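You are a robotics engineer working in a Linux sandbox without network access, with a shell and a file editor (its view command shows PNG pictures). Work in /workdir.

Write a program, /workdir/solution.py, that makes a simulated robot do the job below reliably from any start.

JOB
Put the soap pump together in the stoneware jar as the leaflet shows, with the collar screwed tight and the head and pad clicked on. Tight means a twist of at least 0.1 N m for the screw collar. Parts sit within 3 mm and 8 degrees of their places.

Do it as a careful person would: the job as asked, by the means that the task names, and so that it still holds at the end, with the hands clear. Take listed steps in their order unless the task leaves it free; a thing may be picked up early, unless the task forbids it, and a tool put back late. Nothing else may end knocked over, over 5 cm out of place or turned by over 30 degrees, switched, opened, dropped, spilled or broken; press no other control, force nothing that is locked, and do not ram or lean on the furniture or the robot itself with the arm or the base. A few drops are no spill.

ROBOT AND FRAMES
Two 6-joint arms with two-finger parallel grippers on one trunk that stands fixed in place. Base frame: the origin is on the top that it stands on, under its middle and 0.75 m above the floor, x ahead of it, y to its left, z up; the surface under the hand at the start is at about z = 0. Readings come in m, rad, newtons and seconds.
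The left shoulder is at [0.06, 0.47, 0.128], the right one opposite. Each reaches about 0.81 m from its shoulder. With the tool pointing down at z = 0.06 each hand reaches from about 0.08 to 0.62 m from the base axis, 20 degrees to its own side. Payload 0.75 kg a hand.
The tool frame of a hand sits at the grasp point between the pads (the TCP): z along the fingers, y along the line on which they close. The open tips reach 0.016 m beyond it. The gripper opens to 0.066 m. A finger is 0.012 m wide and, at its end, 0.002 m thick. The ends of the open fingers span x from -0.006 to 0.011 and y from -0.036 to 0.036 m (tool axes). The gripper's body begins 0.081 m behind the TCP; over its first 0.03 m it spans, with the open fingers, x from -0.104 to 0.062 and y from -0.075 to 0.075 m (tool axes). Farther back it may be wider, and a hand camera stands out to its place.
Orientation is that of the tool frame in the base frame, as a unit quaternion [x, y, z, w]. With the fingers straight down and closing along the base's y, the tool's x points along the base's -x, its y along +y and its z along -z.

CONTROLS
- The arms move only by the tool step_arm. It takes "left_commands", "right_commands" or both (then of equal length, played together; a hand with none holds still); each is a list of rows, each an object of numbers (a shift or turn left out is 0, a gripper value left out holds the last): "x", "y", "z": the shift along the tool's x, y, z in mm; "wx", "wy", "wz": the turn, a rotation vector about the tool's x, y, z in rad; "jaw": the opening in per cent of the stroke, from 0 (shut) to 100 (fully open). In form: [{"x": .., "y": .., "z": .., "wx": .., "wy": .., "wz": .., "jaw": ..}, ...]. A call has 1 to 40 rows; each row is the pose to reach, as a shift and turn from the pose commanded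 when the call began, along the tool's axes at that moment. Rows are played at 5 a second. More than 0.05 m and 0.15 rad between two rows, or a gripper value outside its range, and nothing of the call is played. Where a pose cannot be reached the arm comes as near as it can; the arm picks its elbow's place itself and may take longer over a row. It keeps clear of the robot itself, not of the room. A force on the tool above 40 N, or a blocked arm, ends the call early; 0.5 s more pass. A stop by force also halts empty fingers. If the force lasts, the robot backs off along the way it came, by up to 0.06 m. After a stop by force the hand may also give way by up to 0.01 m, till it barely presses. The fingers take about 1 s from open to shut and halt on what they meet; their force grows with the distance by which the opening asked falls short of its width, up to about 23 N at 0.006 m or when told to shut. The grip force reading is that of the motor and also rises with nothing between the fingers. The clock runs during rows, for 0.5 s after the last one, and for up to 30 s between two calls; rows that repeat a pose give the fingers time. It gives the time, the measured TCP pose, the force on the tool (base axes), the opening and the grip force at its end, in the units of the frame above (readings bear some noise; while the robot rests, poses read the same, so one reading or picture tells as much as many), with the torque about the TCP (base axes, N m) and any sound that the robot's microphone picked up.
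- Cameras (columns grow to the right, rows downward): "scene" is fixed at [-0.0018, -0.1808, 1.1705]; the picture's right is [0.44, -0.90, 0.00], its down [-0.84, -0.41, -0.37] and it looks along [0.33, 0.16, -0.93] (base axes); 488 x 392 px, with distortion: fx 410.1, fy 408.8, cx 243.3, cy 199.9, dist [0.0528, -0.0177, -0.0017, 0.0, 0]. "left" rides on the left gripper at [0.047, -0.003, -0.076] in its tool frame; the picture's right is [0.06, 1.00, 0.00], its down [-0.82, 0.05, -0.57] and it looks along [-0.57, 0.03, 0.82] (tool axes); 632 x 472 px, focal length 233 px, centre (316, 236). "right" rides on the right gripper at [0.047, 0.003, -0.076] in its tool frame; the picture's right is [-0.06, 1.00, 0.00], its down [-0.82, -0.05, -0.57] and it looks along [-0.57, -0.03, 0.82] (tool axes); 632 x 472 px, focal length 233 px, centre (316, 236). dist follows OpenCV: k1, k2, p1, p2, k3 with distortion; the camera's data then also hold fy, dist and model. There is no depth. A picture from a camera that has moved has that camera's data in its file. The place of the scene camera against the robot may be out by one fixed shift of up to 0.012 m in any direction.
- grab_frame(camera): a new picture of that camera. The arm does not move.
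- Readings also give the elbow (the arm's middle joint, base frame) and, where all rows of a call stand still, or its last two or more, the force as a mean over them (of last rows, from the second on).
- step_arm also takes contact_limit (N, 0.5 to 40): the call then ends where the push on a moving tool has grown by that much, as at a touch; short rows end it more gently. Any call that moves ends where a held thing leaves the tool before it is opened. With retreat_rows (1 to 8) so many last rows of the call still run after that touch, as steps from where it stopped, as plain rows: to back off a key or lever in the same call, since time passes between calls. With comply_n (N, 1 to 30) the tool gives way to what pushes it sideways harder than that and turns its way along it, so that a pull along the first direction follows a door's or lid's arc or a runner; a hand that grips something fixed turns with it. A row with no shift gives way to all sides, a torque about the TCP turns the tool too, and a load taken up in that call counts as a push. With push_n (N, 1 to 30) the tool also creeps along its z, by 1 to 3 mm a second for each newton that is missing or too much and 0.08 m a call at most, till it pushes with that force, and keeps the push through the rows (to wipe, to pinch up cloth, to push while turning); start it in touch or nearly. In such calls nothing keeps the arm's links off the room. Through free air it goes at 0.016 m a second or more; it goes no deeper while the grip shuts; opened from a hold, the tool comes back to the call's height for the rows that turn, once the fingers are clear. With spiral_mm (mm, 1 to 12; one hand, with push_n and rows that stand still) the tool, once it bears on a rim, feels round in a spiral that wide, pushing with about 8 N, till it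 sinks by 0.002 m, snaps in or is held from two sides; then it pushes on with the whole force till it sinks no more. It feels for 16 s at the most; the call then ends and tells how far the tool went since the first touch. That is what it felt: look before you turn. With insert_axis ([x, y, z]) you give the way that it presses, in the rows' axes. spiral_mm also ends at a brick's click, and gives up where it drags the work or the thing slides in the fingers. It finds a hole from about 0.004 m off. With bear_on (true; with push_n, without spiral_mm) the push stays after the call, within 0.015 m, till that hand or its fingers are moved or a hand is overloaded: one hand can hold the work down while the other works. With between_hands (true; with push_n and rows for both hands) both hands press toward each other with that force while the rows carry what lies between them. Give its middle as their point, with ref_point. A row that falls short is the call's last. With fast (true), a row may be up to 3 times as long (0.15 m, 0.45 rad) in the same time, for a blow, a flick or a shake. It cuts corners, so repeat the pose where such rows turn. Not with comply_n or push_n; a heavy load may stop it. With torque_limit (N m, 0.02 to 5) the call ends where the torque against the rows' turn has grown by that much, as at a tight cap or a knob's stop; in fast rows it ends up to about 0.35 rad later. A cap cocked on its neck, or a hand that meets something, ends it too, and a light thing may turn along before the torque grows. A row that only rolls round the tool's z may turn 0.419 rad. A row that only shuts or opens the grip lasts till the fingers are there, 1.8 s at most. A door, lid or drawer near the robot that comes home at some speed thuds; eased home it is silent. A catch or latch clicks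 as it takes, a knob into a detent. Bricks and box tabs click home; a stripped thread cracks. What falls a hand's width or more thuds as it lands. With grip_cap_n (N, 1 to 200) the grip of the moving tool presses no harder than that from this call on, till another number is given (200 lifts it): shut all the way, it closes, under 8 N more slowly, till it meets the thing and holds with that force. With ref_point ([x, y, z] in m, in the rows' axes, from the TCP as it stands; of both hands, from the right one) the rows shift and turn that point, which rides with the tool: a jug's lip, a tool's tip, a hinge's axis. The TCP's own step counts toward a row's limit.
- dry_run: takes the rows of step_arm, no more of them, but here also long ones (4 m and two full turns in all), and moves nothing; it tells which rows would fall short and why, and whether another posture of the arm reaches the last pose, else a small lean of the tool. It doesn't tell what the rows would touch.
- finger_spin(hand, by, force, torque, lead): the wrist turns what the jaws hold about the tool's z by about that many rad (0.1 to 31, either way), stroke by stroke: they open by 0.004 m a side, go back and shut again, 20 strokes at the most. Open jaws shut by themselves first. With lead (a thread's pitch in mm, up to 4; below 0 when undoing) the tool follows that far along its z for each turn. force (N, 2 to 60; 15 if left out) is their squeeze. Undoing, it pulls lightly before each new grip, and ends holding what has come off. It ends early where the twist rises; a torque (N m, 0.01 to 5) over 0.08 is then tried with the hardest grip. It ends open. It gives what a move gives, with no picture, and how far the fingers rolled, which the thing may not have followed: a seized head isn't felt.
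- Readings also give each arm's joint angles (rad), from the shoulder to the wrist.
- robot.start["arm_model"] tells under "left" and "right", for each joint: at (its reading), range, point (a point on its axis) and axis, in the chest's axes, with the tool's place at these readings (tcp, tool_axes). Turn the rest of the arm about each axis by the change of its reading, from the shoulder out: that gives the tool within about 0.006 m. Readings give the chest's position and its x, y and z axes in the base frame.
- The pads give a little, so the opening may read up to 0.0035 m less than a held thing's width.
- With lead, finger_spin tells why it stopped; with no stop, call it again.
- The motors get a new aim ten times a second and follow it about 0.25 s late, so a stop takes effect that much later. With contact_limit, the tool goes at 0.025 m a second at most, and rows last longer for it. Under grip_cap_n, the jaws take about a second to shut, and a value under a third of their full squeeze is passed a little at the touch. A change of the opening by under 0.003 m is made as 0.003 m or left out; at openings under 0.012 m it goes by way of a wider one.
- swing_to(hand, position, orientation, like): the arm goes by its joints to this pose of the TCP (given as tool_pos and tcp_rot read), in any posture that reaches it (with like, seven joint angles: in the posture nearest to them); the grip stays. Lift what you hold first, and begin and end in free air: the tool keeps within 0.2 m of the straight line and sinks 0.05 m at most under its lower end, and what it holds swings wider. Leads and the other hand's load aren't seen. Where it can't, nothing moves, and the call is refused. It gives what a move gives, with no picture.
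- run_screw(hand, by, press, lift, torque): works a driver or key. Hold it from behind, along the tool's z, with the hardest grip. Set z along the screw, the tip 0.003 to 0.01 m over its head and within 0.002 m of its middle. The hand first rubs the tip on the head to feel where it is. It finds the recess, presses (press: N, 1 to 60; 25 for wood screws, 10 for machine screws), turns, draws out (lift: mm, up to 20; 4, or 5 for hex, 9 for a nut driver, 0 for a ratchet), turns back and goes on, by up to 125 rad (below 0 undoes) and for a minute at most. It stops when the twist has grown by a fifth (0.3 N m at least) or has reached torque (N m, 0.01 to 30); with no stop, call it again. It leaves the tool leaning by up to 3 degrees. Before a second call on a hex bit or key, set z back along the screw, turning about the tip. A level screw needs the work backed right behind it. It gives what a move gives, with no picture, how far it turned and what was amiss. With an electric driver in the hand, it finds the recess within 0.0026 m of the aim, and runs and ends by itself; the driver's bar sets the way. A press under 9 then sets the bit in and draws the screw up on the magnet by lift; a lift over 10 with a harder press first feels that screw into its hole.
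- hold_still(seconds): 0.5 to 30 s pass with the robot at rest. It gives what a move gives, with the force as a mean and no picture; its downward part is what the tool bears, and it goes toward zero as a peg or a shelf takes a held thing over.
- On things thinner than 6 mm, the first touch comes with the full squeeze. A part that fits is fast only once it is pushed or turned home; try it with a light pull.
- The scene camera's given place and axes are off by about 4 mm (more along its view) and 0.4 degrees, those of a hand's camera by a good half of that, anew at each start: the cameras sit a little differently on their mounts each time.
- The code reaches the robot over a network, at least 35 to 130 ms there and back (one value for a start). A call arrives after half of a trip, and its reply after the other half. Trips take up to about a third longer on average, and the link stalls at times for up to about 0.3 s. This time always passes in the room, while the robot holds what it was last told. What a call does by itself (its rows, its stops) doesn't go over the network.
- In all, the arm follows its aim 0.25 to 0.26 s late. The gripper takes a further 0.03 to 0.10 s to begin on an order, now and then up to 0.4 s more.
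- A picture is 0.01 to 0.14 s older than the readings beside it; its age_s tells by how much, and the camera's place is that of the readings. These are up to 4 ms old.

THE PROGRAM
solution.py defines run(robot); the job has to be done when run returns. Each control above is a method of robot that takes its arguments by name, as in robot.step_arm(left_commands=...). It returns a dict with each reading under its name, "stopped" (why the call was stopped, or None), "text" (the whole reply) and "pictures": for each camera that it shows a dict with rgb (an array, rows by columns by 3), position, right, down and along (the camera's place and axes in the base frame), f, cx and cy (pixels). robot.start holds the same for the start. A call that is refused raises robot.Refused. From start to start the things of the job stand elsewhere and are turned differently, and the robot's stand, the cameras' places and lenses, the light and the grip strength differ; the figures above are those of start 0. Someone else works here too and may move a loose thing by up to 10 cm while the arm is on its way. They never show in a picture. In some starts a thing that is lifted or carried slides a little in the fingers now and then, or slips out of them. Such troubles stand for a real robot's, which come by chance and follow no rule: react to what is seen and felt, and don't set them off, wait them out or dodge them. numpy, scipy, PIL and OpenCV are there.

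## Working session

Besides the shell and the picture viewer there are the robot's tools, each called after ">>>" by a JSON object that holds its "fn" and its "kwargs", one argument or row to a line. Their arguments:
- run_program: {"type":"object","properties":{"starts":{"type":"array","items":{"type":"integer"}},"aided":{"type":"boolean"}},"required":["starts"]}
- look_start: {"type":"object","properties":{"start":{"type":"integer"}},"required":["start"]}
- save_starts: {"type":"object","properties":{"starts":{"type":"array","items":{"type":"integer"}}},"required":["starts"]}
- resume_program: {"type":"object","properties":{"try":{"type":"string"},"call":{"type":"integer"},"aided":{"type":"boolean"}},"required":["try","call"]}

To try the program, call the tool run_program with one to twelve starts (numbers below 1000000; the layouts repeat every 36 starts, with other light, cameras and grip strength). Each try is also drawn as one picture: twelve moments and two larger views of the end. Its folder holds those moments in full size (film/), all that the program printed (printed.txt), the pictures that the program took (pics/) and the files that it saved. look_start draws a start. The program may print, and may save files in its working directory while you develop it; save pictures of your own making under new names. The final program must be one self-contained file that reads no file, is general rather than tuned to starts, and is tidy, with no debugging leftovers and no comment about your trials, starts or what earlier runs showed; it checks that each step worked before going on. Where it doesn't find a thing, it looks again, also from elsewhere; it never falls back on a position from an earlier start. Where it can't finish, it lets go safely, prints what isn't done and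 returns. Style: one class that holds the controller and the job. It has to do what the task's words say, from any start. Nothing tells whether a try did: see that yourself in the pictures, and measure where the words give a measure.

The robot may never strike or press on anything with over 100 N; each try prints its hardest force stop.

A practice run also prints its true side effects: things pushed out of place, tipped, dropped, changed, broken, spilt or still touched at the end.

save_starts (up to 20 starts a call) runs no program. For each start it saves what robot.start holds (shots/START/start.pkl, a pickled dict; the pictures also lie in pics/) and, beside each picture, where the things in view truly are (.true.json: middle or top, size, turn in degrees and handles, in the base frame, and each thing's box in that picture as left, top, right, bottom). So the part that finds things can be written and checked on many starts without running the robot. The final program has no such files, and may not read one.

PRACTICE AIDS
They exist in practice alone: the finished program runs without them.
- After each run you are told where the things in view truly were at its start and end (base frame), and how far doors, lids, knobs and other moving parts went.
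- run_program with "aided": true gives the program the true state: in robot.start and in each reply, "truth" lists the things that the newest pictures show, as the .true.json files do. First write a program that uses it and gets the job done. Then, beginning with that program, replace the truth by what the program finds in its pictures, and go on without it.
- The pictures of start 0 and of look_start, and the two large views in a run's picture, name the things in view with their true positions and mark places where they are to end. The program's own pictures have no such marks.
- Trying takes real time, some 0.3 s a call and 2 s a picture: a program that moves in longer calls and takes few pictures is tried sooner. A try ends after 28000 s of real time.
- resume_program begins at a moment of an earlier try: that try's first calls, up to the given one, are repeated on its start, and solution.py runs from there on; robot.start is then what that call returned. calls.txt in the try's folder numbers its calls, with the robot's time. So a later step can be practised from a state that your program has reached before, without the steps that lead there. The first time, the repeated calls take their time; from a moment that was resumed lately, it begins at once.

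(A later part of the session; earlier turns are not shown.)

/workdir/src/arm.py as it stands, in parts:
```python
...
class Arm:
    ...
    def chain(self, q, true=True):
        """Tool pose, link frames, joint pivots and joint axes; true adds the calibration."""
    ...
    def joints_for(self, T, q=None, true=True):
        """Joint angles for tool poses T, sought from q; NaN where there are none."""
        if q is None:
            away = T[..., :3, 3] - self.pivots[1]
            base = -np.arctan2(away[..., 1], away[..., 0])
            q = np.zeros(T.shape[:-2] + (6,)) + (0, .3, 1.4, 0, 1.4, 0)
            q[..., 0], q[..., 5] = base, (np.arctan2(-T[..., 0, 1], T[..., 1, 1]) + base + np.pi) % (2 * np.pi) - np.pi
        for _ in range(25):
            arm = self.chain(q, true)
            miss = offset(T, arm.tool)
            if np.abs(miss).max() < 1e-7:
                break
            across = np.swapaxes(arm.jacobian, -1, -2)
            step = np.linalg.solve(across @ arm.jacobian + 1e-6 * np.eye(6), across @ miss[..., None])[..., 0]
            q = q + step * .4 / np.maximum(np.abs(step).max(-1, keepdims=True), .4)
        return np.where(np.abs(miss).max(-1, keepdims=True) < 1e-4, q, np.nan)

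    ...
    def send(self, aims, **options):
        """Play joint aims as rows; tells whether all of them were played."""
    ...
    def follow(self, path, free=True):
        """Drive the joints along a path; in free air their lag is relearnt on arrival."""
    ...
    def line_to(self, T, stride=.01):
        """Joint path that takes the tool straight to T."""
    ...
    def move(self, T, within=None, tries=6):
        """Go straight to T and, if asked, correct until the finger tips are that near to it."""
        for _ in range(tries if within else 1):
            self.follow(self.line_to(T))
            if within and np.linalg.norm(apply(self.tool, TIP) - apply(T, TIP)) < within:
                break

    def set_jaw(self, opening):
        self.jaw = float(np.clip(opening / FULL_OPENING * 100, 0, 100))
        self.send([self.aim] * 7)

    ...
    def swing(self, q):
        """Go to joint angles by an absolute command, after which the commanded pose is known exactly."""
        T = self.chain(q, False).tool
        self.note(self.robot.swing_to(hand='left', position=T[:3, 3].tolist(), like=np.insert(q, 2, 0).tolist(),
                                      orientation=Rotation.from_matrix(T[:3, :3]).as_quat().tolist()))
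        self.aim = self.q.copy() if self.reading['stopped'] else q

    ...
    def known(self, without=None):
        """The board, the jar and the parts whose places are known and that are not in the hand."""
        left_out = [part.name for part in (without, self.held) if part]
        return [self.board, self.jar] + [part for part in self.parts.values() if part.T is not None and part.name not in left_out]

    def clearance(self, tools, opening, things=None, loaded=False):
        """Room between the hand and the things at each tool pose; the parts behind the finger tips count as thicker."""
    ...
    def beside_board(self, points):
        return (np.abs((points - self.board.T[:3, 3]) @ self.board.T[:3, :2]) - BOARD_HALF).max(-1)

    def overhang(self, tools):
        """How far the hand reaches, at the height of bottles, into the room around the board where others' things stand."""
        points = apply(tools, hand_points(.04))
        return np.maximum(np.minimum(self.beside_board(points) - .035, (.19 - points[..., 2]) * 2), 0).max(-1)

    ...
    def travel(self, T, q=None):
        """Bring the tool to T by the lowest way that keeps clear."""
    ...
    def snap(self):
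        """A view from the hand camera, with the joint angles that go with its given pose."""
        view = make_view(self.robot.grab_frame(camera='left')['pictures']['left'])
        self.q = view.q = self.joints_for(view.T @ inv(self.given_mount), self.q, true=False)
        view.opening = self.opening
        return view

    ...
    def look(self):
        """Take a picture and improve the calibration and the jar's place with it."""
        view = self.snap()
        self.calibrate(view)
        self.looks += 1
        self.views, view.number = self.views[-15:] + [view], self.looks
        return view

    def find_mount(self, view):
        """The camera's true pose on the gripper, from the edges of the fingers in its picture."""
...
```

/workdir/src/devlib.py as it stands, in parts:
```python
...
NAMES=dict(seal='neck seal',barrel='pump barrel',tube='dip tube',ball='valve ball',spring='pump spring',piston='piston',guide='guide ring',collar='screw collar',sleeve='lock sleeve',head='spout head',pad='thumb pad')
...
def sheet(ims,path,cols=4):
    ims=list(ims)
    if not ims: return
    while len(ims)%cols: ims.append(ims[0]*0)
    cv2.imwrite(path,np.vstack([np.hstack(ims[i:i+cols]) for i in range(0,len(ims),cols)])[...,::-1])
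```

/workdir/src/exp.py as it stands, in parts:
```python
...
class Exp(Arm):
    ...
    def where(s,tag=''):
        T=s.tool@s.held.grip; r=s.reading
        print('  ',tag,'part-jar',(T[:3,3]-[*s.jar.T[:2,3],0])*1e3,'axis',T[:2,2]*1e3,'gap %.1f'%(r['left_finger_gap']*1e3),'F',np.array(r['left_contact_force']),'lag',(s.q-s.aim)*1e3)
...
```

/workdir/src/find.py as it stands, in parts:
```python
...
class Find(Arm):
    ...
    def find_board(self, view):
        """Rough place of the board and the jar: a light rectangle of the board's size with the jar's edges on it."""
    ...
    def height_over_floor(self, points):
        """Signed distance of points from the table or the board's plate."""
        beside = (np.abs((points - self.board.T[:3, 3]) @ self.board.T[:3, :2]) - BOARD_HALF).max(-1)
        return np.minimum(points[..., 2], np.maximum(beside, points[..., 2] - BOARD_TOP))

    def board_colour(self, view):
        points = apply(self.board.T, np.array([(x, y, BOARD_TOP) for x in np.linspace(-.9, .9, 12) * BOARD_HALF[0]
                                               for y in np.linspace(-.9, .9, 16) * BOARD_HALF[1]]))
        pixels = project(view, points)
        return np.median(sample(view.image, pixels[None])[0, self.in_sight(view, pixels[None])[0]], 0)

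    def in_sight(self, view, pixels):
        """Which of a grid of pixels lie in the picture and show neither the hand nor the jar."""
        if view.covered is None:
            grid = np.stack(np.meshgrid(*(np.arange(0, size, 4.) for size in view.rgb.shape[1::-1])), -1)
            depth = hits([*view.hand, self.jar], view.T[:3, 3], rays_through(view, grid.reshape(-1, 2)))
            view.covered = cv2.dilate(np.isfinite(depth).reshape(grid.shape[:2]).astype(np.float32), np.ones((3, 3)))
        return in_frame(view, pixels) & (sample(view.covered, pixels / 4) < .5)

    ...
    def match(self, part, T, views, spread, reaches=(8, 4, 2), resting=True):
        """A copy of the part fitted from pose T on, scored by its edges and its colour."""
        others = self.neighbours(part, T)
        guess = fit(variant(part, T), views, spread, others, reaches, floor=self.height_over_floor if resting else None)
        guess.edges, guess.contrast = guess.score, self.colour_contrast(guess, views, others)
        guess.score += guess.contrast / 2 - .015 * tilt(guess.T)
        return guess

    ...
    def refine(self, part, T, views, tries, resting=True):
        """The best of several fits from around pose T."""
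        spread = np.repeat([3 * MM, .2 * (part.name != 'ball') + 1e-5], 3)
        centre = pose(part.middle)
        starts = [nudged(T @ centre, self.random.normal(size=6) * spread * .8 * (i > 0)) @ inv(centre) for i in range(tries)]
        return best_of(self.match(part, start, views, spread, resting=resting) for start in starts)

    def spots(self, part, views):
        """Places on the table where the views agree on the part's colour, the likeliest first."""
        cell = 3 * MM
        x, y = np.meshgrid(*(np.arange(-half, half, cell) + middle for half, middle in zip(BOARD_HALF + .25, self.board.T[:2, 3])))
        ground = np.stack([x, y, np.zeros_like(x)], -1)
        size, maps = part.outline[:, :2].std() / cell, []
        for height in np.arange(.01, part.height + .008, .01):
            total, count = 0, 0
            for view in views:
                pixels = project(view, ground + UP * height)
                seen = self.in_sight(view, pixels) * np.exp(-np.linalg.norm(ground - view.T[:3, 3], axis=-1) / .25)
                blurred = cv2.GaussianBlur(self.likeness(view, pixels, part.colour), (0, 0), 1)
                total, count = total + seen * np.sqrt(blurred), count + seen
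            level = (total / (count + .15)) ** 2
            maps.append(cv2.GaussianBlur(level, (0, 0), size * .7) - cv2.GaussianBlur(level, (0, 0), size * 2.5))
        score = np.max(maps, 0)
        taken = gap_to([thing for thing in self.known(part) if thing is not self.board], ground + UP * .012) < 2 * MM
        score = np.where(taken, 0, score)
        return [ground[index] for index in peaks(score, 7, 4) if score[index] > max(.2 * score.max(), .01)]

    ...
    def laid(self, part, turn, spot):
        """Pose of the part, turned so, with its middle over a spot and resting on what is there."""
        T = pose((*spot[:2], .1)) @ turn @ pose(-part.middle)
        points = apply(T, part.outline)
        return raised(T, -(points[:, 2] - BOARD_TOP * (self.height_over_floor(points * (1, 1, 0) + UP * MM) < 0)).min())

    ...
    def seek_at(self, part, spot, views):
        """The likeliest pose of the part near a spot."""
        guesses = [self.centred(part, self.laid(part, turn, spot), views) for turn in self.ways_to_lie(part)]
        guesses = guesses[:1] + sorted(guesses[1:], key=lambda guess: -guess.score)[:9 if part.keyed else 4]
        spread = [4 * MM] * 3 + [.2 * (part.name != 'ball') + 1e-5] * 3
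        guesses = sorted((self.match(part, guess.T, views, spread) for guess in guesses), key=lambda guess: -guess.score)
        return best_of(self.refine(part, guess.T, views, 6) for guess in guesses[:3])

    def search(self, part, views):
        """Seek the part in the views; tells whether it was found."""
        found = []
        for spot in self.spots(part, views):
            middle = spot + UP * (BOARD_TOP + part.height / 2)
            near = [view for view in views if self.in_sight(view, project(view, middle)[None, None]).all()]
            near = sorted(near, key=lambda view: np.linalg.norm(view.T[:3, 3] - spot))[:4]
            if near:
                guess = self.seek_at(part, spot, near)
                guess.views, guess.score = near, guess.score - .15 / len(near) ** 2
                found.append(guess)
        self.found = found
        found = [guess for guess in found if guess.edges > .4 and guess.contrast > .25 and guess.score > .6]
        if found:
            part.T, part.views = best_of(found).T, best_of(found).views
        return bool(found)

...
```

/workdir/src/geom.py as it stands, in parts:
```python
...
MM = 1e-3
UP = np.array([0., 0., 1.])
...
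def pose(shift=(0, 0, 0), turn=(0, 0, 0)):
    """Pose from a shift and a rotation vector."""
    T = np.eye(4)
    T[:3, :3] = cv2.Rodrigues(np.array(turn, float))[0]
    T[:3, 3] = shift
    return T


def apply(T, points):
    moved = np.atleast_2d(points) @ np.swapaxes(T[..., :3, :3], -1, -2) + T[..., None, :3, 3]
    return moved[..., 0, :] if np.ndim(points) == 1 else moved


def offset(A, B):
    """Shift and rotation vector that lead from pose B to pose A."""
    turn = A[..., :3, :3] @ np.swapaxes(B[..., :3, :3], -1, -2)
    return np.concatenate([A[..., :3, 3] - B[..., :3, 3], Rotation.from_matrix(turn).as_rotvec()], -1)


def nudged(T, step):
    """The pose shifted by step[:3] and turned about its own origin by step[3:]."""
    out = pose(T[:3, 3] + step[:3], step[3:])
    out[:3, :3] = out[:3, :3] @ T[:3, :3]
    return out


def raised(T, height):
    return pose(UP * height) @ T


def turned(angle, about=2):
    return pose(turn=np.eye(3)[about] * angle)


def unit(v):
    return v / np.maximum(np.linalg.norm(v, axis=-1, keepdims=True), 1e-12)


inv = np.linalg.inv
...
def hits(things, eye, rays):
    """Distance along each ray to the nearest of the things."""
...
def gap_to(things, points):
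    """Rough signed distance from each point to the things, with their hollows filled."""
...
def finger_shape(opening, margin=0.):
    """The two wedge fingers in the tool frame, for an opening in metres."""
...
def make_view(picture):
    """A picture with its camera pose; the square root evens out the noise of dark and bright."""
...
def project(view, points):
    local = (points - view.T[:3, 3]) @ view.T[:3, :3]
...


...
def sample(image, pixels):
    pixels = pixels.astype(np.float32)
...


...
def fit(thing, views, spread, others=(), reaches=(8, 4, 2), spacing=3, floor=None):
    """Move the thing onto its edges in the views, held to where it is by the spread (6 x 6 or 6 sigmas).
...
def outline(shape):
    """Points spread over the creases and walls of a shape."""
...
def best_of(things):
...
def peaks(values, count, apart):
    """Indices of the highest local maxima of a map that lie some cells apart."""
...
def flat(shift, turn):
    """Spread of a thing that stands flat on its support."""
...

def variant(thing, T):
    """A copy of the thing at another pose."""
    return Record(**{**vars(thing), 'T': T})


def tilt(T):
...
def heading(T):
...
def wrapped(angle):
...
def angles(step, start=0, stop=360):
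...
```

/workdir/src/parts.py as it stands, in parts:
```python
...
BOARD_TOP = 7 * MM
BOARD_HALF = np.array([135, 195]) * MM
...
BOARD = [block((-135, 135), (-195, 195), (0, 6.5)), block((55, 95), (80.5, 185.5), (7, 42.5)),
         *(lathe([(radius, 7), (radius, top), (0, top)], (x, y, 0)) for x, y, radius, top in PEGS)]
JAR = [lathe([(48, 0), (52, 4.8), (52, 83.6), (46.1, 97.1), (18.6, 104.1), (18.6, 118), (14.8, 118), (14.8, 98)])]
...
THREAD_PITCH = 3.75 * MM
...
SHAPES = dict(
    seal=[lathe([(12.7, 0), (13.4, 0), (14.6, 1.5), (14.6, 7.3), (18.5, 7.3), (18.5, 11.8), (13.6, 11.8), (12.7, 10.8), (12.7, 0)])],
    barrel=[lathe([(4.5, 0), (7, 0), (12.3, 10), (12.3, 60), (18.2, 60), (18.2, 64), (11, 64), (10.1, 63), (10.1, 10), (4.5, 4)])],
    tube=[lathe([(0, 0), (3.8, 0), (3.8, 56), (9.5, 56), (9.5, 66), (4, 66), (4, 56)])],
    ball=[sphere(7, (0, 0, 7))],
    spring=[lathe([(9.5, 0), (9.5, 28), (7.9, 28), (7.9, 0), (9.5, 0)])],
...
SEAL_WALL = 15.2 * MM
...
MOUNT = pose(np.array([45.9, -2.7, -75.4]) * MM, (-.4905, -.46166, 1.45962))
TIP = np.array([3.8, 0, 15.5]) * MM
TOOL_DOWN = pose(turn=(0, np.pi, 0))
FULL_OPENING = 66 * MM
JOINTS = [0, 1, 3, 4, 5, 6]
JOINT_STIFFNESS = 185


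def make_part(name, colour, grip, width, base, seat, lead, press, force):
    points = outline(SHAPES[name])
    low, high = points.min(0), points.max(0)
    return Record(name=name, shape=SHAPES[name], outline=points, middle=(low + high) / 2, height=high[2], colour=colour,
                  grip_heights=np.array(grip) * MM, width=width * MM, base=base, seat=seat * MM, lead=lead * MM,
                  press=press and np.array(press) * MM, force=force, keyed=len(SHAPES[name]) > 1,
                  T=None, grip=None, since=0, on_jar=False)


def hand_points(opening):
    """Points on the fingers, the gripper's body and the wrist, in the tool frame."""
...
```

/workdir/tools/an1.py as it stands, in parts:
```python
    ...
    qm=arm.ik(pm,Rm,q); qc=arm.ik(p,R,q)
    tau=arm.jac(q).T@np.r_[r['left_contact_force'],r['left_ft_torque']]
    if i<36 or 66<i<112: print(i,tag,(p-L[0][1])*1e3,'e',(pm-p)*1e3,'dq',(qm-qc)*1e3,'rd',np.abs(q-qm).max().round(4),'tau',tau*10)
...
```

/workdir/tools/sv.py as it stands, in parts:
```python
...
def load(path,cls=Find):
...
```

```bash
cd /workdir; python - <<'E'
s=open('src/find.py').read()
a=s.index('    def search(self, part, views):')
s=s[:a]+'''    def nearest_views(self, part, point, count):
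        """The views since the part last moved that show a point, the nearest first."""
        views = [view for view in self.views if view.number > part.since and self.in_sight(view, project(view, point)[None, None]).all()]
        return sorted(views, key=lambda view: np.linalg.norm(view.T[:3, 3] - point))[:count]

    def search(self, part):
        """Poses at which the views may show the part, the likeliest first."""
        found = []
        for spot in self.spots(part, [view for view in self.views if view.number > part.since][-10:]):
            if views := self.nearest_views(part, spot + UP * (BOARD_TOP + part.height / 2), 4):
                guess = self.seek_at(part, spot, views)
                guess.score -= .1 / len(views) ** 2 + max(self.beside_board(spot) - .07, 0)
                found.append(guess)
                if guess.edges > .65 and guess.contrast > .4 and guess.score > .85:
                    break
        return sorted(found, key=lambda guess: -guess.score)

    def locate(self, part, tries=12):
        """Find the part; while no view shows it clearly, look again from nearer and from elsewhere."""
        last, part.T, checked = part.T, None, []
        for attempt in range(tries):
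            guesses = self.search(part)
            if guesses and guesses[0].edges > .5 and guesses[0].contrast > .28 and guesses[0].score > .68:
                part.T = guesses[0].T
                return
            spots = [apply(guess.T, part.middle) for guess in guesses if guess.score > .5]
            spots = [spot for spot in spots if sum(np.linalg.norm(spot - other) < .02 for other in checked) < 1 + attempt // 4]
            if spots and attempt % 3 < 2:
                checked.append(spots[0])
                self.look_at(spots[0], .07, (.3, .55))
            else:
                self.survey(part.since, last)
        raise RuntimeError('the %s was not found' % part.name)

    def confirm(self, part, view):
        """Fix the part's pose by a close view; tells whether it is still there."""
        resting = part.T[2, 3] < .09
        views = [view] + [other for other in self.nearest_views(part, apply(part.T, part.middle), 3) if other is not view]
        turn = .03 * (part.name != 'ball') + 1e-5
        guess = self.match(part, self.refine(part, part.T, views, 4, resting).T, [view], [MM] * 3 + [turn] * 3, (4, 2), resting)
        if resting and tilt(guess.T) < .1:
            upright = self.match(part, self.laid(part, turned(heading(guess.T)), apply(guess.T, part.middle)), [view], flat(MM, turn), (4, 2), False)
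            guess = upright if upright.edges > guess.edges - .04 else guess
        part.T = guess.T
        return guess.edges > .42 and guess.contrast > .2

    # ------------------------------------------------------------ choosing where to look from

    def viewpoints(self, targets, distance, leans):
        """Tool poses, with their joint angles, that point at the targets and are within reach and clear."""
        turns = np.array([turned(yaw) @ TOOL_DOWN @ turned(lean, 1) @ pose(-UP * distance) for yaw in angles(15) for lean in leans])
        tools = np.concatenate([pose(target) @ turns for target in targets])
        q = self.joints_for(tools)
        keep = self.comfort(q) > 0
        keep[keep] = (self.clearance(tools[keep], FULL_OPENING) > .01) & (self.overhang(tools[keep]) < .02)
        return tools[keep], q[keep]

    def shows(self, tools, points):
        """How well the camera sees each point from each tool pose: near, above the fingers and not behind the jar."""
        cameras = tools @ self.mount
        rays = points - cameras[:, None, :3, 3]
        across, down, ahead = np.moveaxis(rays @ cameras[:, :3, :3], -1, 0)
        free = (np.abs(across) < 1.2 * ahead) & (down > -.9 * ahead) & (down < -.2 * ahead)
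        for share in (.12, .25, .4):
            free &= gap_to([self.jar], points - rays * share) > 2 * MM
        return free * np.minimum(.27 / np.linalg.norm(rays, axis=-1), 1) ** 2

    def best_overview(self, since, near=None):
        """The viewpoint that adds the most to what the views since a given one show of the table, or of a place on it."""
        ground = apply(self.board.T, np.mgrid[-.35:.36:.025, -.4:.41:.025, .015:.016].reshape(3, -1).T)
        need = np.interp(self.beside_board(ground), (.07, .1, .2), (1, .1, .03))
        if near is not None:
            need = need * .2 + np.exp(-.5 * np.linalg.norm((ground - near[:3, 3])[:, :2], axis=1) ** 2 / .08 ** 2)
        for view in self.views:
            need = need * (1 - .7 * (view.number > since) * self.shows(view.tool[None], ground)[0])
        targets = apply(self.board.T, np.mgrid[-.12:.13:.12, -.18:.19:.12, :1].reshape(3, -1).T)
        tools, q = self.viewpoints(targets, .21, (0, .4))
        best = (self.shows(tools, ground) @ need * (1 - .02 * np.abs(q - self.q).sum(1))).argmax()
        return tools[best], q[best]

    def survey(self, since=0, near=None):
        self.jaw = 100.
        self.travel(*self.best_overview(since, near))
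        return self.look()

    def look_at(self, target, distance, slants, side=None):
        """Look at a point along a line that is so far off the vertical, from a given side or else from a new one."""
        self.jaw = 100.
        for distance in distance + np.array([0, .03, .07, .12]):
            tools, q = self.viewpoints([target], distance, np.arctan2(MOUNT[0, 3], distance - MOUNT[2, 3]) - np.array(slants))
            if len(tools):
                eyes = apply(tools, MOUNT[:3, 3])
                cost = .1 * np.abs(q - self.q).sum(1) + 3 * (self.shows(tools, target[None])[:, 0] == 0) * (target[2] < .1)
                if side is not None:
                    cost -= 5 * unit((eyes - target)[:, :2]) @ side
                for view in self.views[-6:]:
                    cost += np.exp(-np.linalg.norm(eyes - view.T[:3, 3], axis=1) / .04)
                self.travel(tools[cost.argmin()], q[cost.argmin()])
                return self.look()
        return self.survey(self.looks, pose(target))
'''
s=s.replace('''        beside = (np.abs((points - self.board.T[:3, 3]) @ self.board.T[:3, :2]) - BOARD_HALF).max(-1)
        return np.minimum(points[..., 2], np.maximum(beside, points[..., 2] - BOARD_TOP))''','''        return np.minimum(points[..., 2], np.maximum(self.beside_board(points), points[..., 2] - BOARD_TOP))''')
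s=s.replace("(self.height_over_floor(points * (1, 1, 0) + UP * MM) < 0)).min())","(self.beside_board(points) < 0)).min())")
s=s.replace("            total, count = 0, 0\n            for view in views:\n                pixels = project(view, ground + UP * height)","            total, count = 0 * x, 0\n            for view in views:\n                pixels = project(view, ground + UP * height)")
s=s.replace("score = np.where(taken, 0, score)","score = np.where(taken, 0, score) * np.interp(self.beside_board(ground), (.07, .2), (1, .5))")
open('src/find.py','w').write(s)

s=open('src/arm.py').read()
s=s.replace('''            base = -np.arctan2(away[..., 1], away[..., 0])
            q = np.zeros(T.shape[:-2] + (6,)) + (0, .3, 1.4, 0, 1.4, 0)
            q[..., 0], q[..., 5] = base, (np.arctan2(-T[..., 0, 1], T[..., 1, 1]) + base + np.pi) % (2 * np.pi) - np.pi
''','''            q = np.zeros(T.shape[:-2] + (6,)) + (0, .3, 1.4, 0, 1.4, 0)
            q[..., 0] = -np.arctan2(away[..., 1], away[..., 0])
            q[..., 5] = np.arctan2(-T[..., 0, 1] - T[..., 1, 0], T[..., 1, 1] - T[..., 0, 0]) + q[..., 0]
''')
s=s.replace("< 1e-4, q, np.nan)","< 1e-4, wrapped(q), np.nan)")
open('src/arm.py','w').write(s)

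s=open('src/geom.py').read()
s=s.replace('''def variant(thing, T):''','''def spread_about(frame, sigmas, T):
    """Spread of the pose T of a thing that may shift along, and turn about, the axes of a frame."""
    effect = np.kron(np.eye(2), frame[:3, :3])
    effect[:3, 3:] = np.cross(frame[:3, :3].T, (T - frame)[:3, 3]).T
    return effect * np.square(sigmas) @ effect.T


def variant(thing, T):''')
open('src/geom.py','w').write(s)

s=open('src/parts.py').read()
s=s.replace('''    points = outline(SHAPES[name])
    low, high = points.min(0), points.max(0)
    return Record(''','''    points = outline(SHAPES[name])
    low, high = points.min(0), points.max(0)
    part = Record(''')
s=s.replace('''T=None, grip=None, since=0, on_jar=False)
''','''aside=SEAL_WALL * (name == 'seal'), T=None, grip=None, since=0, on_jar=False)

    # Holds are tool poses in the part's frame: one row for each spin about its axis, one column for each style.
    styles = np.array([(lean, height, depth) for lean in angles(15, -165, 181) for height in part.grip_heights for depth in (3 * MM, 5 * MM)])
    holds = np.array([pose(UP * height) @ TOOL_DOWN @ turned(lean, 1) @ pose((0, part.aside, depth) - TIP) for lean, height, depth in styles])
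    part.holds = np.array([turned(spin) @ holds for spin in angles(10)])
    part.leans, part.shallow = styles[:, 0], styles[:, 2] < 4 * MM
    touching = gap_to([variant(part, np.eye(4))], apply(part.holds, hand_points(part.width + MM)[:90])).min(-1) < 0
    part.fouls = touching & (name != 'seal')
    return part
''')
s=s.replace("JOINT_STIFFNESS = 185\n","JOINT_STIFFNESS = 185\nHOVER = pose((0, 0, -35 * MM))\n")
open('src/parts.py','w').write(s)
E
cat > src/job.py <<'E'
from find import *
class Job(Find):
#--
    # ------------------------------------------------------------ planning grasps

    def over_jar(self, height, yaw=0):
        return pose(self.jar.T[:3, 3] + UP * height) @ turned(yaw)

    def base_of(self, part):
        return self.parts.get(part.base, self.jar)

    def mouth_of(self, part):
        """The middle of the top of what the part goes into or onto."""
        return apply(self.base_of(part).T, UP * self.base_of(part).height)

    def built(self, without=None):
        return [self.jar] + [part for part in self.parts.values() if part.on_jar and part is not without]

    def reach_costs(self, tools):
        """How awkward each series of tool poses (along the first axis) is for the arm; infinite if out of reach."""
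        q = self.joints_for(tools)
        comfort = np.where(np.ptp(q, axis=0).max(-1) < 1, self.comfort(q).min(0), -1)
        cost = 4 * np.maximum(.15 - comfort, 0) + .2 * np.abs(q[0, ..., 3]) + .03 * np.abs(q[0] - self.q).sum(-1)
        return np.where(comfort > 0, cost + 40 * self.overhang(tools[-1]), np.inf)

    def placing_costs(self, part, hold, yaws):
        """For each yaw, how awkward it is to set the part on the jar in a given hold."""
        ends = [[pose(self.mouth_of(part) + UP * height) @ turned(yaw) @ hold for yaw in yaws] for height in (.014, -part.lead)]
        return self.reach_costs(np.array(ends))

    def building_costs(self, part):
        """For each style of hold, how awkward it is to build the part in with it."""
        if part.name == 'ball':
            return np.zeros(len(part.leans))
        tools = pose(self.mouth_of(part) - UP * max(part.lead - 6 * MM, .7 * part.lead)) @ part.holds[0]
        clear = (self.clearance(tools, part.width + .01, self.built(part)) > 0) & (np.abs(part.leans) < 1.6)
        by_lean = {lean: self.placing_costs(part, hold, angles(15)).min() for lean, hold in dict(zip(part.leans[clear], part.holds[0, clear])).items()}
        return np.array([by_lean[lean] + 1.5 * lean ** 2 if fits else np.inf for lean, fits in zip(part.leans, clear)])

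    def grasp_costs(self, part, T):
        """For each hold, how awkward it is to take or leave the part at pose T with it."""
        tools = T @ part.holds
        slant = np.pi - tilt(tools)
        costs, usable = np.full(slant.shape, np.inf), (slant < 1.05) & ~part.fouls
        tools, slant = tools[usable], slant[usable]
        cost = self.reach_costs(np.array([tools @ HOVER, raised(tools, .05), tools])) + .5 * slant ** 2
        things = self.known(part) + [variant(part, T)] * (not part.aside)
        reached = np.isfinite(cost)
        room = np.min([self.clearance(way, self.opening_for(part), things)
                       for way in (tools[reached], tools[reached] @ pose(-UP * .015), raised(tools[reached], .02))], 0)
        cost[reached] += np.where(room > -MM, np.maximum(2.5 * MM - room, 0) / (2 * MM), np.inf)
        costs[usable] = cost
        return costs + .3 * part.shallow

    @staticmethod
    def opening_for(part):
        return part.width + (9 if part.aside else 12) * MM

    def like_poses(self, part, T):
        """The poses that are the same as T for the part: the spring and the sleeve have no top."""
        flip = pose(UP * part.height) @ turned(np.pi, 0)
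        return [T, T @ flip] if part.name in ('spring', 'sleeve') else [T]

    def plan_grasp(self, part):
        """The hold in which to take the part; also where to set it down again, if that hold won't do for building."""
        building = self.building_costs(part)
        part.T, taking = min(((T, self.grasp_costs(part, T)) for T in self.like_poses(part, part.T)),
                             key=lambda option: ((option[1] + building).min(), tilt(option[0])))
        if np.isfinite((taking + building).min()):
            return part.holds.reshape(-1, 4, 4)[(taking + building).argmin()], None
        for spot in self.free_spots(part):
            plans = [self.plan_regrasp(part, taking, building, self.laid(part, turn, spot)) for turn in self.ways_to_rest(part)]
            cost, hold, rest = min(plans, key=lambda plan: plan[0])
            if np.isfinite(cost):
                return hold, rest
        raise RuntimeError('the %s cannot be grasped where it lies' % part.name)

    def plan_regrasp(self, part, taking, building, T):
        """Cost, first hold and the tool pose for letting go, if the part is set down at pose T to be grasped anew."""
        leaving = self.grasp_costs(part, T)
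        both = taking + (leaving if part.keyed else leaving.min(0))
        spin, style = np.unravel_index(both.argmin(), both.shape)
        rest = T @ part.holds[spin if part.keyed else leaving[:, style].argmin(), style]
        return both.min() + (leaving + building).min(), part.holds[spin, style], rest

    def ways_to_rest(self, part):
        """Turns in which the part may be set down: upright unless it is slender, on its side unless it is flat."""
        upright = [turned(spin) for spin in angles(90 if part.keyed else 360)] * (part.name not in ('tube', 'barrel', 'head'))
        lying = [turned(spin) @ turned(side, 0) for spin in angles(60) for side in (np.pi / 2, -np.pi / 2)[:1 + part.keyed]]
        return upright + lying * (part.name not in ('ball', 'seal', 'pad'))

    def free_spots(self, part):
        """Places on the board with room for setting the part down, the handiest first."""
        spots = apply(self.board.T, np.mgrid[-.1:.101:.01, -.16:.161:.01, .01:.011].reshape(3, -1).T)
        room = gap_to(self.known(part)[1:] + [Record(shape=BOARD[1:], T=self.board.T)], spots)
        value = (np.minimum(room, .045) + .3 * np.minimum(gap_to([self.jar], spots + UP * .03), .08)
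                 - .1 * np.abs(np.linalg.norm(spots - self.pivots[1], axis=1) - .38))
        return [spots.reshape(21, 33, 3)[index] for index in peaks(value.reshape(21, 33), 3, 4)]

    # ------------------------------------------------------------ taking and leaving

    def fetch(self, part):
        """Pick the part up in a hold in which it can be built in."""
        for _ in range(7):
            if part.T is None:
                self.locate(part)
            hold, rest = self.plan_grasp(part)
            planned = part.T @ hold
            self.jaw = self.opening_for(part) / FULL_OPENING * 100
            self.travel(planned @ HOVER)
            if not self.confirm(part, self.look()):
                part.since = self.looks - 1
                self.locate(part)
            elif (np.abs(offset(part.T @ hold, planned)) < np.repeat([3 * MM, .15], 3)).all():
                self.grasp(part, hold)
                if rest is None:
                    return
                self.travel(raised(rest, .03))
                self.move(raised(rest, MM), within=1.5 * MM, tries=3)
                self.let_go()
        raise RuntimeError('the %s could not be picked up' % part.name)

    def grasp(self, part, hold):
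        tool = part.T @ hold
        self.move(tool @ pose(-UP * .012))
        self.move(tool, within=MM, tries=4)
        self.set_jaw(0)
        part.since, self.held = self.looks, part
        part.grip = inv(self.tool) @ part.T
        part.grip[1] = inv(hold)[1]
        u, _, v = np.linalg.svd(part.grip[:3, :3])
        part.grip[:3, :3] = u @ v
        if part.name == 'ball':
            part.grip = pose(apply(part.grip, part.middle)) @ TOOL_DOWN @ pose(-part.middle)
        if not self.holds(part):
            raise RuntimeError('the fingers missed the %s' % part.name)
        self.move(raised(self.tool, .05))

    def let_go(self):
        """Open the fingers and draw them back."""
        part, tool = self.held, self.tool
        part.T, part.since, self.held = tool @ part.grip, self.looks, None
        self.set_jaw(self.opening_for(part))
        self.withdraw(tool)

    def withdraw(self, tool):
        """Draw the fingers back along their length until they are well clear, as far as that is in reach."""
        ways = np.array([tool @ pose(-UP * back) for back in np.arange(.01, .081, .01)])
        path = self.joints_for(ways, self.q)
        reached = np.cumprod(self.comfort(path) > -.07).sum()
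        beside = np.cumprod(self.clearance(ways, FULL_OPENING / 8) < .01).sum()
        if reached:
            self.follow(path[:min(reached, max(beside + 1, 2))])

    def fit_held(self, view):
        """Measure how the part sits in the fingers; it may have slid."""
        part, pinch = self.held, view.tool @ pose(TIP - UP * 4 * MM)
        turn = (part.name != 'ball') + 1e-4
        T, others = view.tool @ part.grip, self.built()
        firm = spread_about(pinch, [MM, .5 * MM, .6 * MM, .01 * turn, .04 * turn, .03 * turn], T)
        loose = spread_about(pinch, [3 * MM, .7 * MM, 3 * MM, .02 * turn, .2 * turn, .1 * turn], T)
        guess = fit(variant(part, T), [view], firm, others, (4, 2), 2)
        slid = best_of(fit(variant(part, nudged(T, step)), [view], loose, others, spacing=2)
                       for step in self.random.multivariate_normal(np.zeros(6), loose, 12))
        part.grip = inv(view.tool) @ (slid if slid.score > guess.score + .08 else guess).T

    # ------------------------------------------------------------ setting parts on the jar

    def put_on(self, part):
        """Carry the held part to the jar, measure it and its base side by side, lead it in and let go."""
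        yaws = (self.front or 0) + angles(10, -180, 180)
        costs = self.placing_costs(part, inv(part.grip), yaws) + self.random.random(len(yaws)) * .3
        if part.keyed:
            costs += np.minimum(np.abs(yaws - self.front) * 8, 1.5)
        if np.isinf(costs.min()):
            raise RuntimeError('the %s cannot be built in as it is held' % part.name)
        turn = turned(yaws[costs.argmin()])
        self.travel(self.beside_mouth(part, turn))
        view = self.look()
        self.check_jar(view)
        self.fit_held(view)
        base = self.base_of(part)
        if base is not self.jar:
            fit(base, [view], [.4 * MM] * 3 + [.02, .02, .02], self.built(base) + [variant(part, view.tool @ part.grip)], (5, 3, 2), 2)
        self.lead_in(part, turn)
        part.on_jar = True
        self.let_go()

    def beside_mouth(self, part, turn):
        """Tool pose that holds the part a little above and beside its base, where it hides the least of that."""
        mouth = self.mouth_of(part)
        rim = mouth + np.array([apply(turned(angle), np.array([8 * MM if part.base == 'piston' else .016, 0, 0])) for angle in angles(30)])
        places = np.array([pose(mouth + (far * np.cos(angle), far * np.sin(angle), .012)) @ turn
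                           for far in (.015, .025, .035) for angle in angles(30)])
        tools, costs = places @ inv(part.grip), []
        for T, tool in zip(places, tools):
            eye, hand = apply(tool, MOUNT[:3, 3]), Record(shape=finger_shape(self.opening, 2), T=tool)
            hidden = np.isfinite(hits([variant(part, T), hand], eye, unit(rim - eye)))
            costs.append(hidden.mean() + 10 * np.linalg.norm(T[:3, 3] - mouth))
        return tools[np.argmin(costs + 5 * (self.comfort(self.joints_for(tools)) < 0) + 5 * (self.clearance(tools, self.opening) < .005))]

    def lead_in(self, part, turn):
        """Lower the held part step by step; where it stands on a rim, lift it a little and try just beside."""
        mouth, hold = self.mouth_of(part), inv(part.grip)
        drift = (self.base_of(part).T[:3, 3] - mouth) * (1, 1, 0)

        def tool_at(depth, jams=0):
            beside = .55 * MM * np.sqrt(jams) * np.array([np.cos(2.4 * jams), np.sin(2.4 * jams), 0])
            return pose(mouth - UP * depth + drift * np.clip(depth / .04, 0, 1) + beside) @ turn @ hold

        depths = part.lead - np.arange(7) * MM
        room = self.clearance(np.array([tool_at(depth) for depth in depths]), self.opening_for(part), self.built())
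        lead = depths[np.argmax(np.r_[room[:-1] > .5 * MM, True])]
        self.move(tool_at(-8 * MM))
        self.move(tool_at(-2 * MM), within=.4 * MM)
        goal, jams = -MM, 0
        while jams < 8:
            goal = min(goal + 5 * MM, lead) if goal < lead else goal + 3 * MM
            self.follow(self.line_to(tool_at(goal, jams), 3 * MM), free=False)
            depth = (mouth - (self.tool @ part.grip)[:3, 3])[2]
            jammed = goal - depth > 5.5 * MM
            if depth > lead - 1.5 * MM or jammed and part.force and depth > .55 * lead:
                return
            if jammed:
                goal, jams = depth - 2 * MM, jams + 1
                self.move(tool_at(goal, jams), within=.5 * MM, tries=2)
        self.move(tool_at(-.012))
        raise RuntimeError('the %s would not go in' % part.name)

    def check_jar(self, view):
        """Make sure that the jar stands where it is thought to; find it anew if it does not."""

    # ------------------------------------------------------------ pressing, screwing and turning

    def upright_tool(self, part, point, opening, turn=0):
        """The handiest upright tool pose with its TCP at a point, clear of tab or spout, that can also turn so far."""
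        yaws = heading(part.T) + (np.r_[-.4, 0, .4, np.pi - .4, np.pi, np.pi + .4] if part.keyed else angles(15))
        tools = np.array([[pose(point + UP * height) @ turned(yaw + more) @ TOOL_DOWN for yaw in yaws] for height, more in ((.02, 0), (0, 0))])
        costs = self.reach_costs(tools)
        costs[np.abs(np.nan_to_num(self.joints_for(tools[1]))[:, 5] + turn) > self.limits[5, 1] - .1] = np.inf
        if np.isinf(costs.min()):
            raise RuntimeError('the %s is out of reach' % part.name)
        return tools[1, costs.argmin()]

    def press(self, part):
        """Press the part home with the finger tips, harder and harder until it clicks or sits."""
        opening, height = part.press
        tool = self.upright_tool(part, apply(part.T, UP * height), opening) @ pose(-TIP)
        seat = max(self.over_jar(part.seat + height)[2, 3], self.mouth_of(part)[2] if part.base == 'barrel' else 0)
        self.jaw = opening / FULL_OPENING * 100
        self.travel(raised(tool, part.height - height + .01))
        self.move(raised(tool, 2.5 * MM), within=.6 * MM)
        for force in np.linspace(0, part.force or 12, 6)[1:]:
            sunk = (self.tool - tool)[2, 3]
            q = self.joints_for(raised(tool, sunk), self.q)
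            aim = q - self.lag[1] - self.chain(q).jacobian[2] * force / JOINT_STIFFNESS
            going = self.send(list(np.linspace(self.aim, aim, 7)[1:]) + [aim] * 2)
            part.clicked = 'click' in self.reading['text']
            if part.clicked or not going or part.name not in ('head', 'pad') and force > 10 and apply(self.tool, TIP)[2] < seat + MM:
                break
        part.T = raised(part.T, min((self.tool - tool)[2, 3], 0))
        self.withdraw(raised(tool, (self.tool - tool)[2, 3]))

    def take_on_axis(self, part, tool):
        """Close the fingers on a part on the jar, with the wrist's roll axis along the part's."""
        self.move(tool, within=.6 * MM)
        self.set_jaw(0)
        if not self.holds(part):
            raise RuntimeError('the fingers missed the %s' % part.name)

    def roll(self, angle, pitch=0, **options):
        """Turn the wrist's last joint slowly, sinking by the pitch for each turn; gives how far it went."""
        start, shares = self.q, np.linspace(0, 1, int(abs(angle) / .06) + 2)[1:, None]
        step = self.joints_for(raised(self.tool, -abs(angle) * pitch / 2 / np.pi), start) - start + (0, 0, 0, 0, 0, angle)
        rest = start - self.lag.mean(0) * (1, 1, 1, 1, 1, 0) - self.lag[int(angle > 0)] * (0, 0, 0, 0, 0, 1)
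        self.send([rest, *(rest + step * shares), rest + step], **options)
        return self.q[5] - start[5]

    def screw(self, part):
        """Turn the collar down in strokes until the twist rises, then once more to see that it holds."""
        opening = self.opening_for(part) + 4 * MM
        self.jaw = opening / FULL_OPENING * 100
        for stroke in range(5):
            q = self.joints_for(self.upright_tool(part, np.r_[self.jar.T[:2, 3], part.T[2, 3] + .014 + TIP[2]], opening))
            q[5] = 2.3
            if stroke:
                self.follow([q])
            else:
                self.travel(raised(self.chain(q).tool, .055))
            self.take_on_axis(part, self.chain(q).tool)
            angle = self.roll(-4.6, THREAD_PITCH, torque_limit=.16)
            stopped, twist = self.reading['stopped'], self.reading['left_ft_torque'][2]
            part.T = raised(part.T, angle * THREAD_PITCH / 2 / np.pi)
            self.send([self.q - self.lag.mean(0)])
            self.set_jaw(opening)
            if stopped and part.T[2, 3] < self.over_jar(part.seat + 2.5 * MM)[2, 3]:
                part.clicked = True
                break
        self.withdraw(self.tool)

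    def turn_to_front(self, part):
        """Take the sleeve or the head from above and turn it to the jar's front."""
        angle, opening = wrapped(self.front - heading(part.T)), self.opening_for(part)
        tool = self.upright_tool(part, apply(part.T, UP * (min(part.height, .028) - .009 + TIP[2])), opening, angle)
        self.jaw = opening / FULL_OPENING * 100
        self.travel(raised(tool, max(self.mouth_of(part)[2], apply(part.T, UP * part.height)[2]) + .01 - apply(tool, TIP)[2]))
        self.take_on_axis(part, tool)
        part.T = part.T @ turned(self.roll(angle, torque_limit=.15))
        self.set_jaw(opening)
        self.withdraw(self.tool)

    def find_front(self):
        """The direction in which the label on the jar faces."""
        side = np.array([-1., 0])
        view = self.look_at(self.jar.T[:3, 3] + np.r_[side * .052, .045], .1, (.8, .95), side)
        self.front = np.pi
        return view

    def inspect(self, part):
        """Look at the part on the jar and note its pose; tells whether it is there."""
        seat = self.over_jar(part.seat, heading(part.T) if part.T is not None else 0)
        sunk = part.base == 'barrel' and part.name != 'piston'
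        view = self.look_at(self.mouth_of(part) if sunk else apply(seat, UP * part.height), .04, (0.,) if sunk else (.6, -.6))
        self.check_jar(view)
        turn = .05 * (part.name != 'ball') + 1e-5
        starts = [seat] + ([part.T] if part.T is not None else [])
        guess = best_of(self.match(part, T, [view], [.5 * MM, .5 * MM, 2.5 * MM, turn, turn, 2 * turn], (6, 3, 2), False) for T in starts)
        part.T = guess.T
        return True

    # ------------------------------------------------------------ the job

    def begin(self):
        """Find the board and the jar, calibrate the arm by them, and find the parts."""
        scene = self.find_board(make_view(self.robot.start['pictures']['scene']))
        self.board, self.jar = Record(name='board', shape=BOARD, T=scene.board.T), Record(name='jar', shape=JAR, T=scene.jar.T, height=.118)
        first = make_view(self.robot.start['pictures']['left'])
        self.given_mount, first.opening = inv(self.chain(self.q, False).tool) @ first.T, self.opening
        self.mount = self.find_mount(first)
        self.swing(self.best_overview(0)[1])
        self.white = self.board_colour(self.look())
        for _ in range(6):
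            self.survey()
        for part in sorted(self.parts.values(), key=lambda part: part.colour in ('black', 'steel')):
            self.locate(part)

    def finish(self, part):
        """Do what the part needs after it is set on the jar; tells whether it needed nothing more."""
        high = part.T[2, 3] - self.over_jar(part.seat)[2, 3] > 2.5 * MM
        if part.keyed and abs(wrapped(self.front - heading(part.T))) > np.radians(3.5):
            self.turn_to_front(part)
        elif part.name == 'collar' and not part.worked:
            self.screw(part)
            part.worked = True
        elif part.press is not None and (part.force and not part.worked or high):
            self.press(part)
            part.worked = True
        else:
            return True
        return False

    def assemble(self, part):
        part.worked = False
        if part.keyed and self.front is None:
            self.find_front()
        self.fetch(part)
        self.put_on(part)
        for _ in range(5):
            self.inspect(part)
            if self.finish(part):
                break
E
cat > tools/layouts.py <<'E'
import sys,pickle,json,time; sys.path.insert(0,'/workdir/src')
from job import *
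from devlib import *
def layout(i,side=1):
    st=pickle.load(open(f'/workdir/shots/{i}/start.pkl','rb')); s=Job(Record(start=st)); T={}
    for c in ('scene','left','right'):
        for t in json.load(open(f'/workdir/shots/{i}/pics/000_{c}.true.json'))['things']: T[t['name']]=t
    b=np.r_[np.array(T['pump barrel']['centre'][:2])-[.075,.16],0] if 'pump barrel' in T else np.r_[np.array(T['piston']['centre'][:2])+[.095,.165],0]
    s.board=Record(name='board',shape=BOARD,T=pose(b)); s.jar=Record(name='jar',shape=JAR,T=pose(b+[.02,0,.007]),height=.118); s.front=np.pi
    for n,p in s.parts.items():
        if NAMES[n] not in T: continue
        t=T[NAMES[n]]; c=np.array(t['centre']); a=np.radians(t['yaw']); tl=np.radians(t['tilt'])
        if n=='ball': R=np.eye(4)
        elif n=='head': R=turned(a-np.pi/2)@turned(side*np.pi/2,0)
        elif tl>1.2: R=turned(a)@turned(np.pi/2,0)
        else:
            d=(c-b)[:2]; k=(np.abs(d)-BOARD_HALF).argmax(); out=np.eye(3)[k]*np.sign(d[k]); R=pose(turn=np.cross(UP,out)*tl)@turned(a-np.pi/2)
        p.T=s.laid(p,R,c)
        if n in('barrel','tube','seal') or tl>.1 and n!='head': p.T=pose(c)@R@pose(-p.middle)
    return s
E
cat > /tmp/p.py <<'E'
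import sys; sys.path.insert(0,'/workdir/tools')
from layouts import *
for i in map(int,sys.argv[1:]):
    s=layout(i,1 if i%2 else -1); t0=time.time(); out=[]
    for n,p in s.parts.items():
        if p.T is not None:
            try:
                h,r=s.plan_grasp(p); th=np.degrees(np.pi-tilt(h)); w=np.degrees(np.pi-tilt(p.T@h)); room=s.clearance(p.T@h,s.opening_for(p),s.known(p))*1e3; ov=s.overhang(p.T@h)*1e3
                if th>1 or r is not None or room<1 and n!='seal' or ov>5: out.append('%s %d/%d%s%s%s'%(n,round(th)*np.sign(h[2,0]+1e-9),w,' STAGE' if r is not None else '',' room%.1f'%room if room<1 else '',' ov%d'%ov if ov>5 else ''))
            except RuntimeError as e: out.append(n+' FAIL')
        p.T=s.over_jar(p.seat,np.pi); p.on_jar=True
    print(i,'; '.join(out),'%.0fs'%(time.time()-t0),flush=True)
E
export OMP_NUM_THREADS=1 OPENBLAS_NUM_THREADS=1; python /tmp/p.py 0 1 2
```

```text
Traceback (most recent call last):
  File "/tmp/p.py", line 8, in <module>
    h,r=s.plan_grasp(p); th=np.degrees(np.pi-tilt(h)); w=np.degrees(np.pi-tilt(p.T@h)); room=s.clearance(p.T@h,s.opening_for(p),s.known(p))*1e3; ov=s.overhang(p.T@h)*1e3
        ~~~~~~~~~~~~^^^
  File "/workdir/src/job.py", line 66, in plan_grasp
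    building = self.building_costs(part)
  File "/workdir/src/job.py", line 37, in building_costs
    by_lean = {lean: self.placing_costs(part, hold, angles(15)).min() for lean, hold in dict(zip(part.leans[clear], part.holds[0, clear])).items()}
                     ~~~~~~~~~~~~~~~~~~^^^^^^^^^^^^^^^^^^^^^^^^
  File "/workdir/src/job.py", line 29, in placing_costs
    return self.reach_costs(np.array(ends))
           ~~~~~~~~~~~~~~~~^^^^^^^^^^^^^^^^
  File "/workdir/src/job.py", line 21, in reach_costs
    q = self.joints_for(tools)
  File "/workdir/src/arm.py", line 54, in joints_for
    miss = offset(T, arm.tool)
  File "/workdir/src/geom.py", line 32, in offset
    return np.concatenate([A[..., :3, 3] - B[..., :3, 3], Rotation.from_matrix(turn).as_rotvec()], -1)
                                                          ~~~~~~~~~~~~~~~~~~~~^^^^^^
  File "scipy/spatial/transform/_rotation.pyx", line 1128, in scipy.spatial.transform._rotation.Rotation.from_matrix
ValueError: Expected `matrix` to have shape (3, 3) or (N, 3, 3), got (2, 24, 3, 3)
```

```bash
cd /workdir; python - <<'E'
s=open('src/geom.py').read()
s=s.replace("""    return np.concatenate([A[..., :3, 3] - B[..., :3, 3], Rotation.from_matrix(turn).as_rotvec()], -1)
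""","""    sine = (turn - np.swapaxes(turn, -1, -2))[..., (2, 0, 1), (1, 2, 0)]
    angle = np.arctan2(np.linalg.norm(sine, axis=-1), np.trace(turn, axis1=-2, axis2=-1) - 1)
    return np.concatenate([A[..., :3, 3] - B[..., :3, 3], unit(sine) * angle[..., None]], -1)
""")
open('src/geom.py','w').write(s)
s=open('src/arm.py').read()
s=s.replace("            if np.abs(miss).max() < 1e-7:","            if np.abs(miss).max(initial=0) < 1e-7:")
open('src/arm.py','w').write(s)
E
export OMP_NUM_THREADS=1 OPENBLAS_NUM_THREADS=1; python /tmp/p.py 0 1 & python /tmp/p.py 2 3; wait
```

```text
2 ball 30/29; spring 15/14; guide -15/14; collar 0/0 ov72; sleeve 0/0 ov42; head -90/10 11s
0 ball 30/29; spring -15/14 ov32; guide -15/15 room0.5; collar 15/5 ov50; sleeve -15/15 ov52; head 75/24 ov41 13s
3 ball 30/29; spring -30/29 ov10; guide 30/25 ov30; collar 0/0 ov24; sleeve 15/11 ov71; head 90/10 ov7 8s
1 ball 30/29 ov6; spring 0/0 ov16; guide 0/0 ov25; sleeve 0/0 ov34; head -90/10 ov15 8s
```

```bash
cd /workdir; cat > /tmp/m.py <<'E'
import sys; sys.path.insert(0,'/workdir/tools')
from layouts import *
G={}
for i in range(36):
    s=layout(i); b=s.board.T[:3,3]; v=make_view(s.robot.start['pictures']['scene'])
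    y,x=np.meshgrid(np.arange(.45,-.45,-.002),np.arange(.42,-.36,-.002)); g=np.stack([x,y,0*x],-1)+b
    im=sample(v.rgb,project(v,g)); im=np.clip(255*(im/np.percentile(im,97))**.6,0,255).astype(np.uint8)
    G.setdefault(tuple(b[:2].round(2)),[]).append((i,im))
ims=[]
for k,L in G.items():
    print(k,[i for i,_ in L]); A=np.array([im for _,im in L]); ims.append([np.median(A,0).astype(np.uint8),np.clip(A.std(0)*5,0,255).astype(np.uint8)])
sheet([a for a,b in ims]+[b for a,b in ims],'/tmp/o.png',len(ims))
E
python /tmp/m.py
```

```text
(np.float64(0.36), np.float64(0.17)) [0, 1, 2, 4, 7, 8, 9, 10, 11, 12, 13, 16, 17, 18, 20, 22, 23, 24, 25, 26, 27, 30, 31, 32, 33, 34, 35]
(np.float64(0.31), np.float64(0.22)) [3, 5, 14, 28]
(np.float64(0.31), np.float64(0.17)) [6, 15, 19, 21, 29]
```

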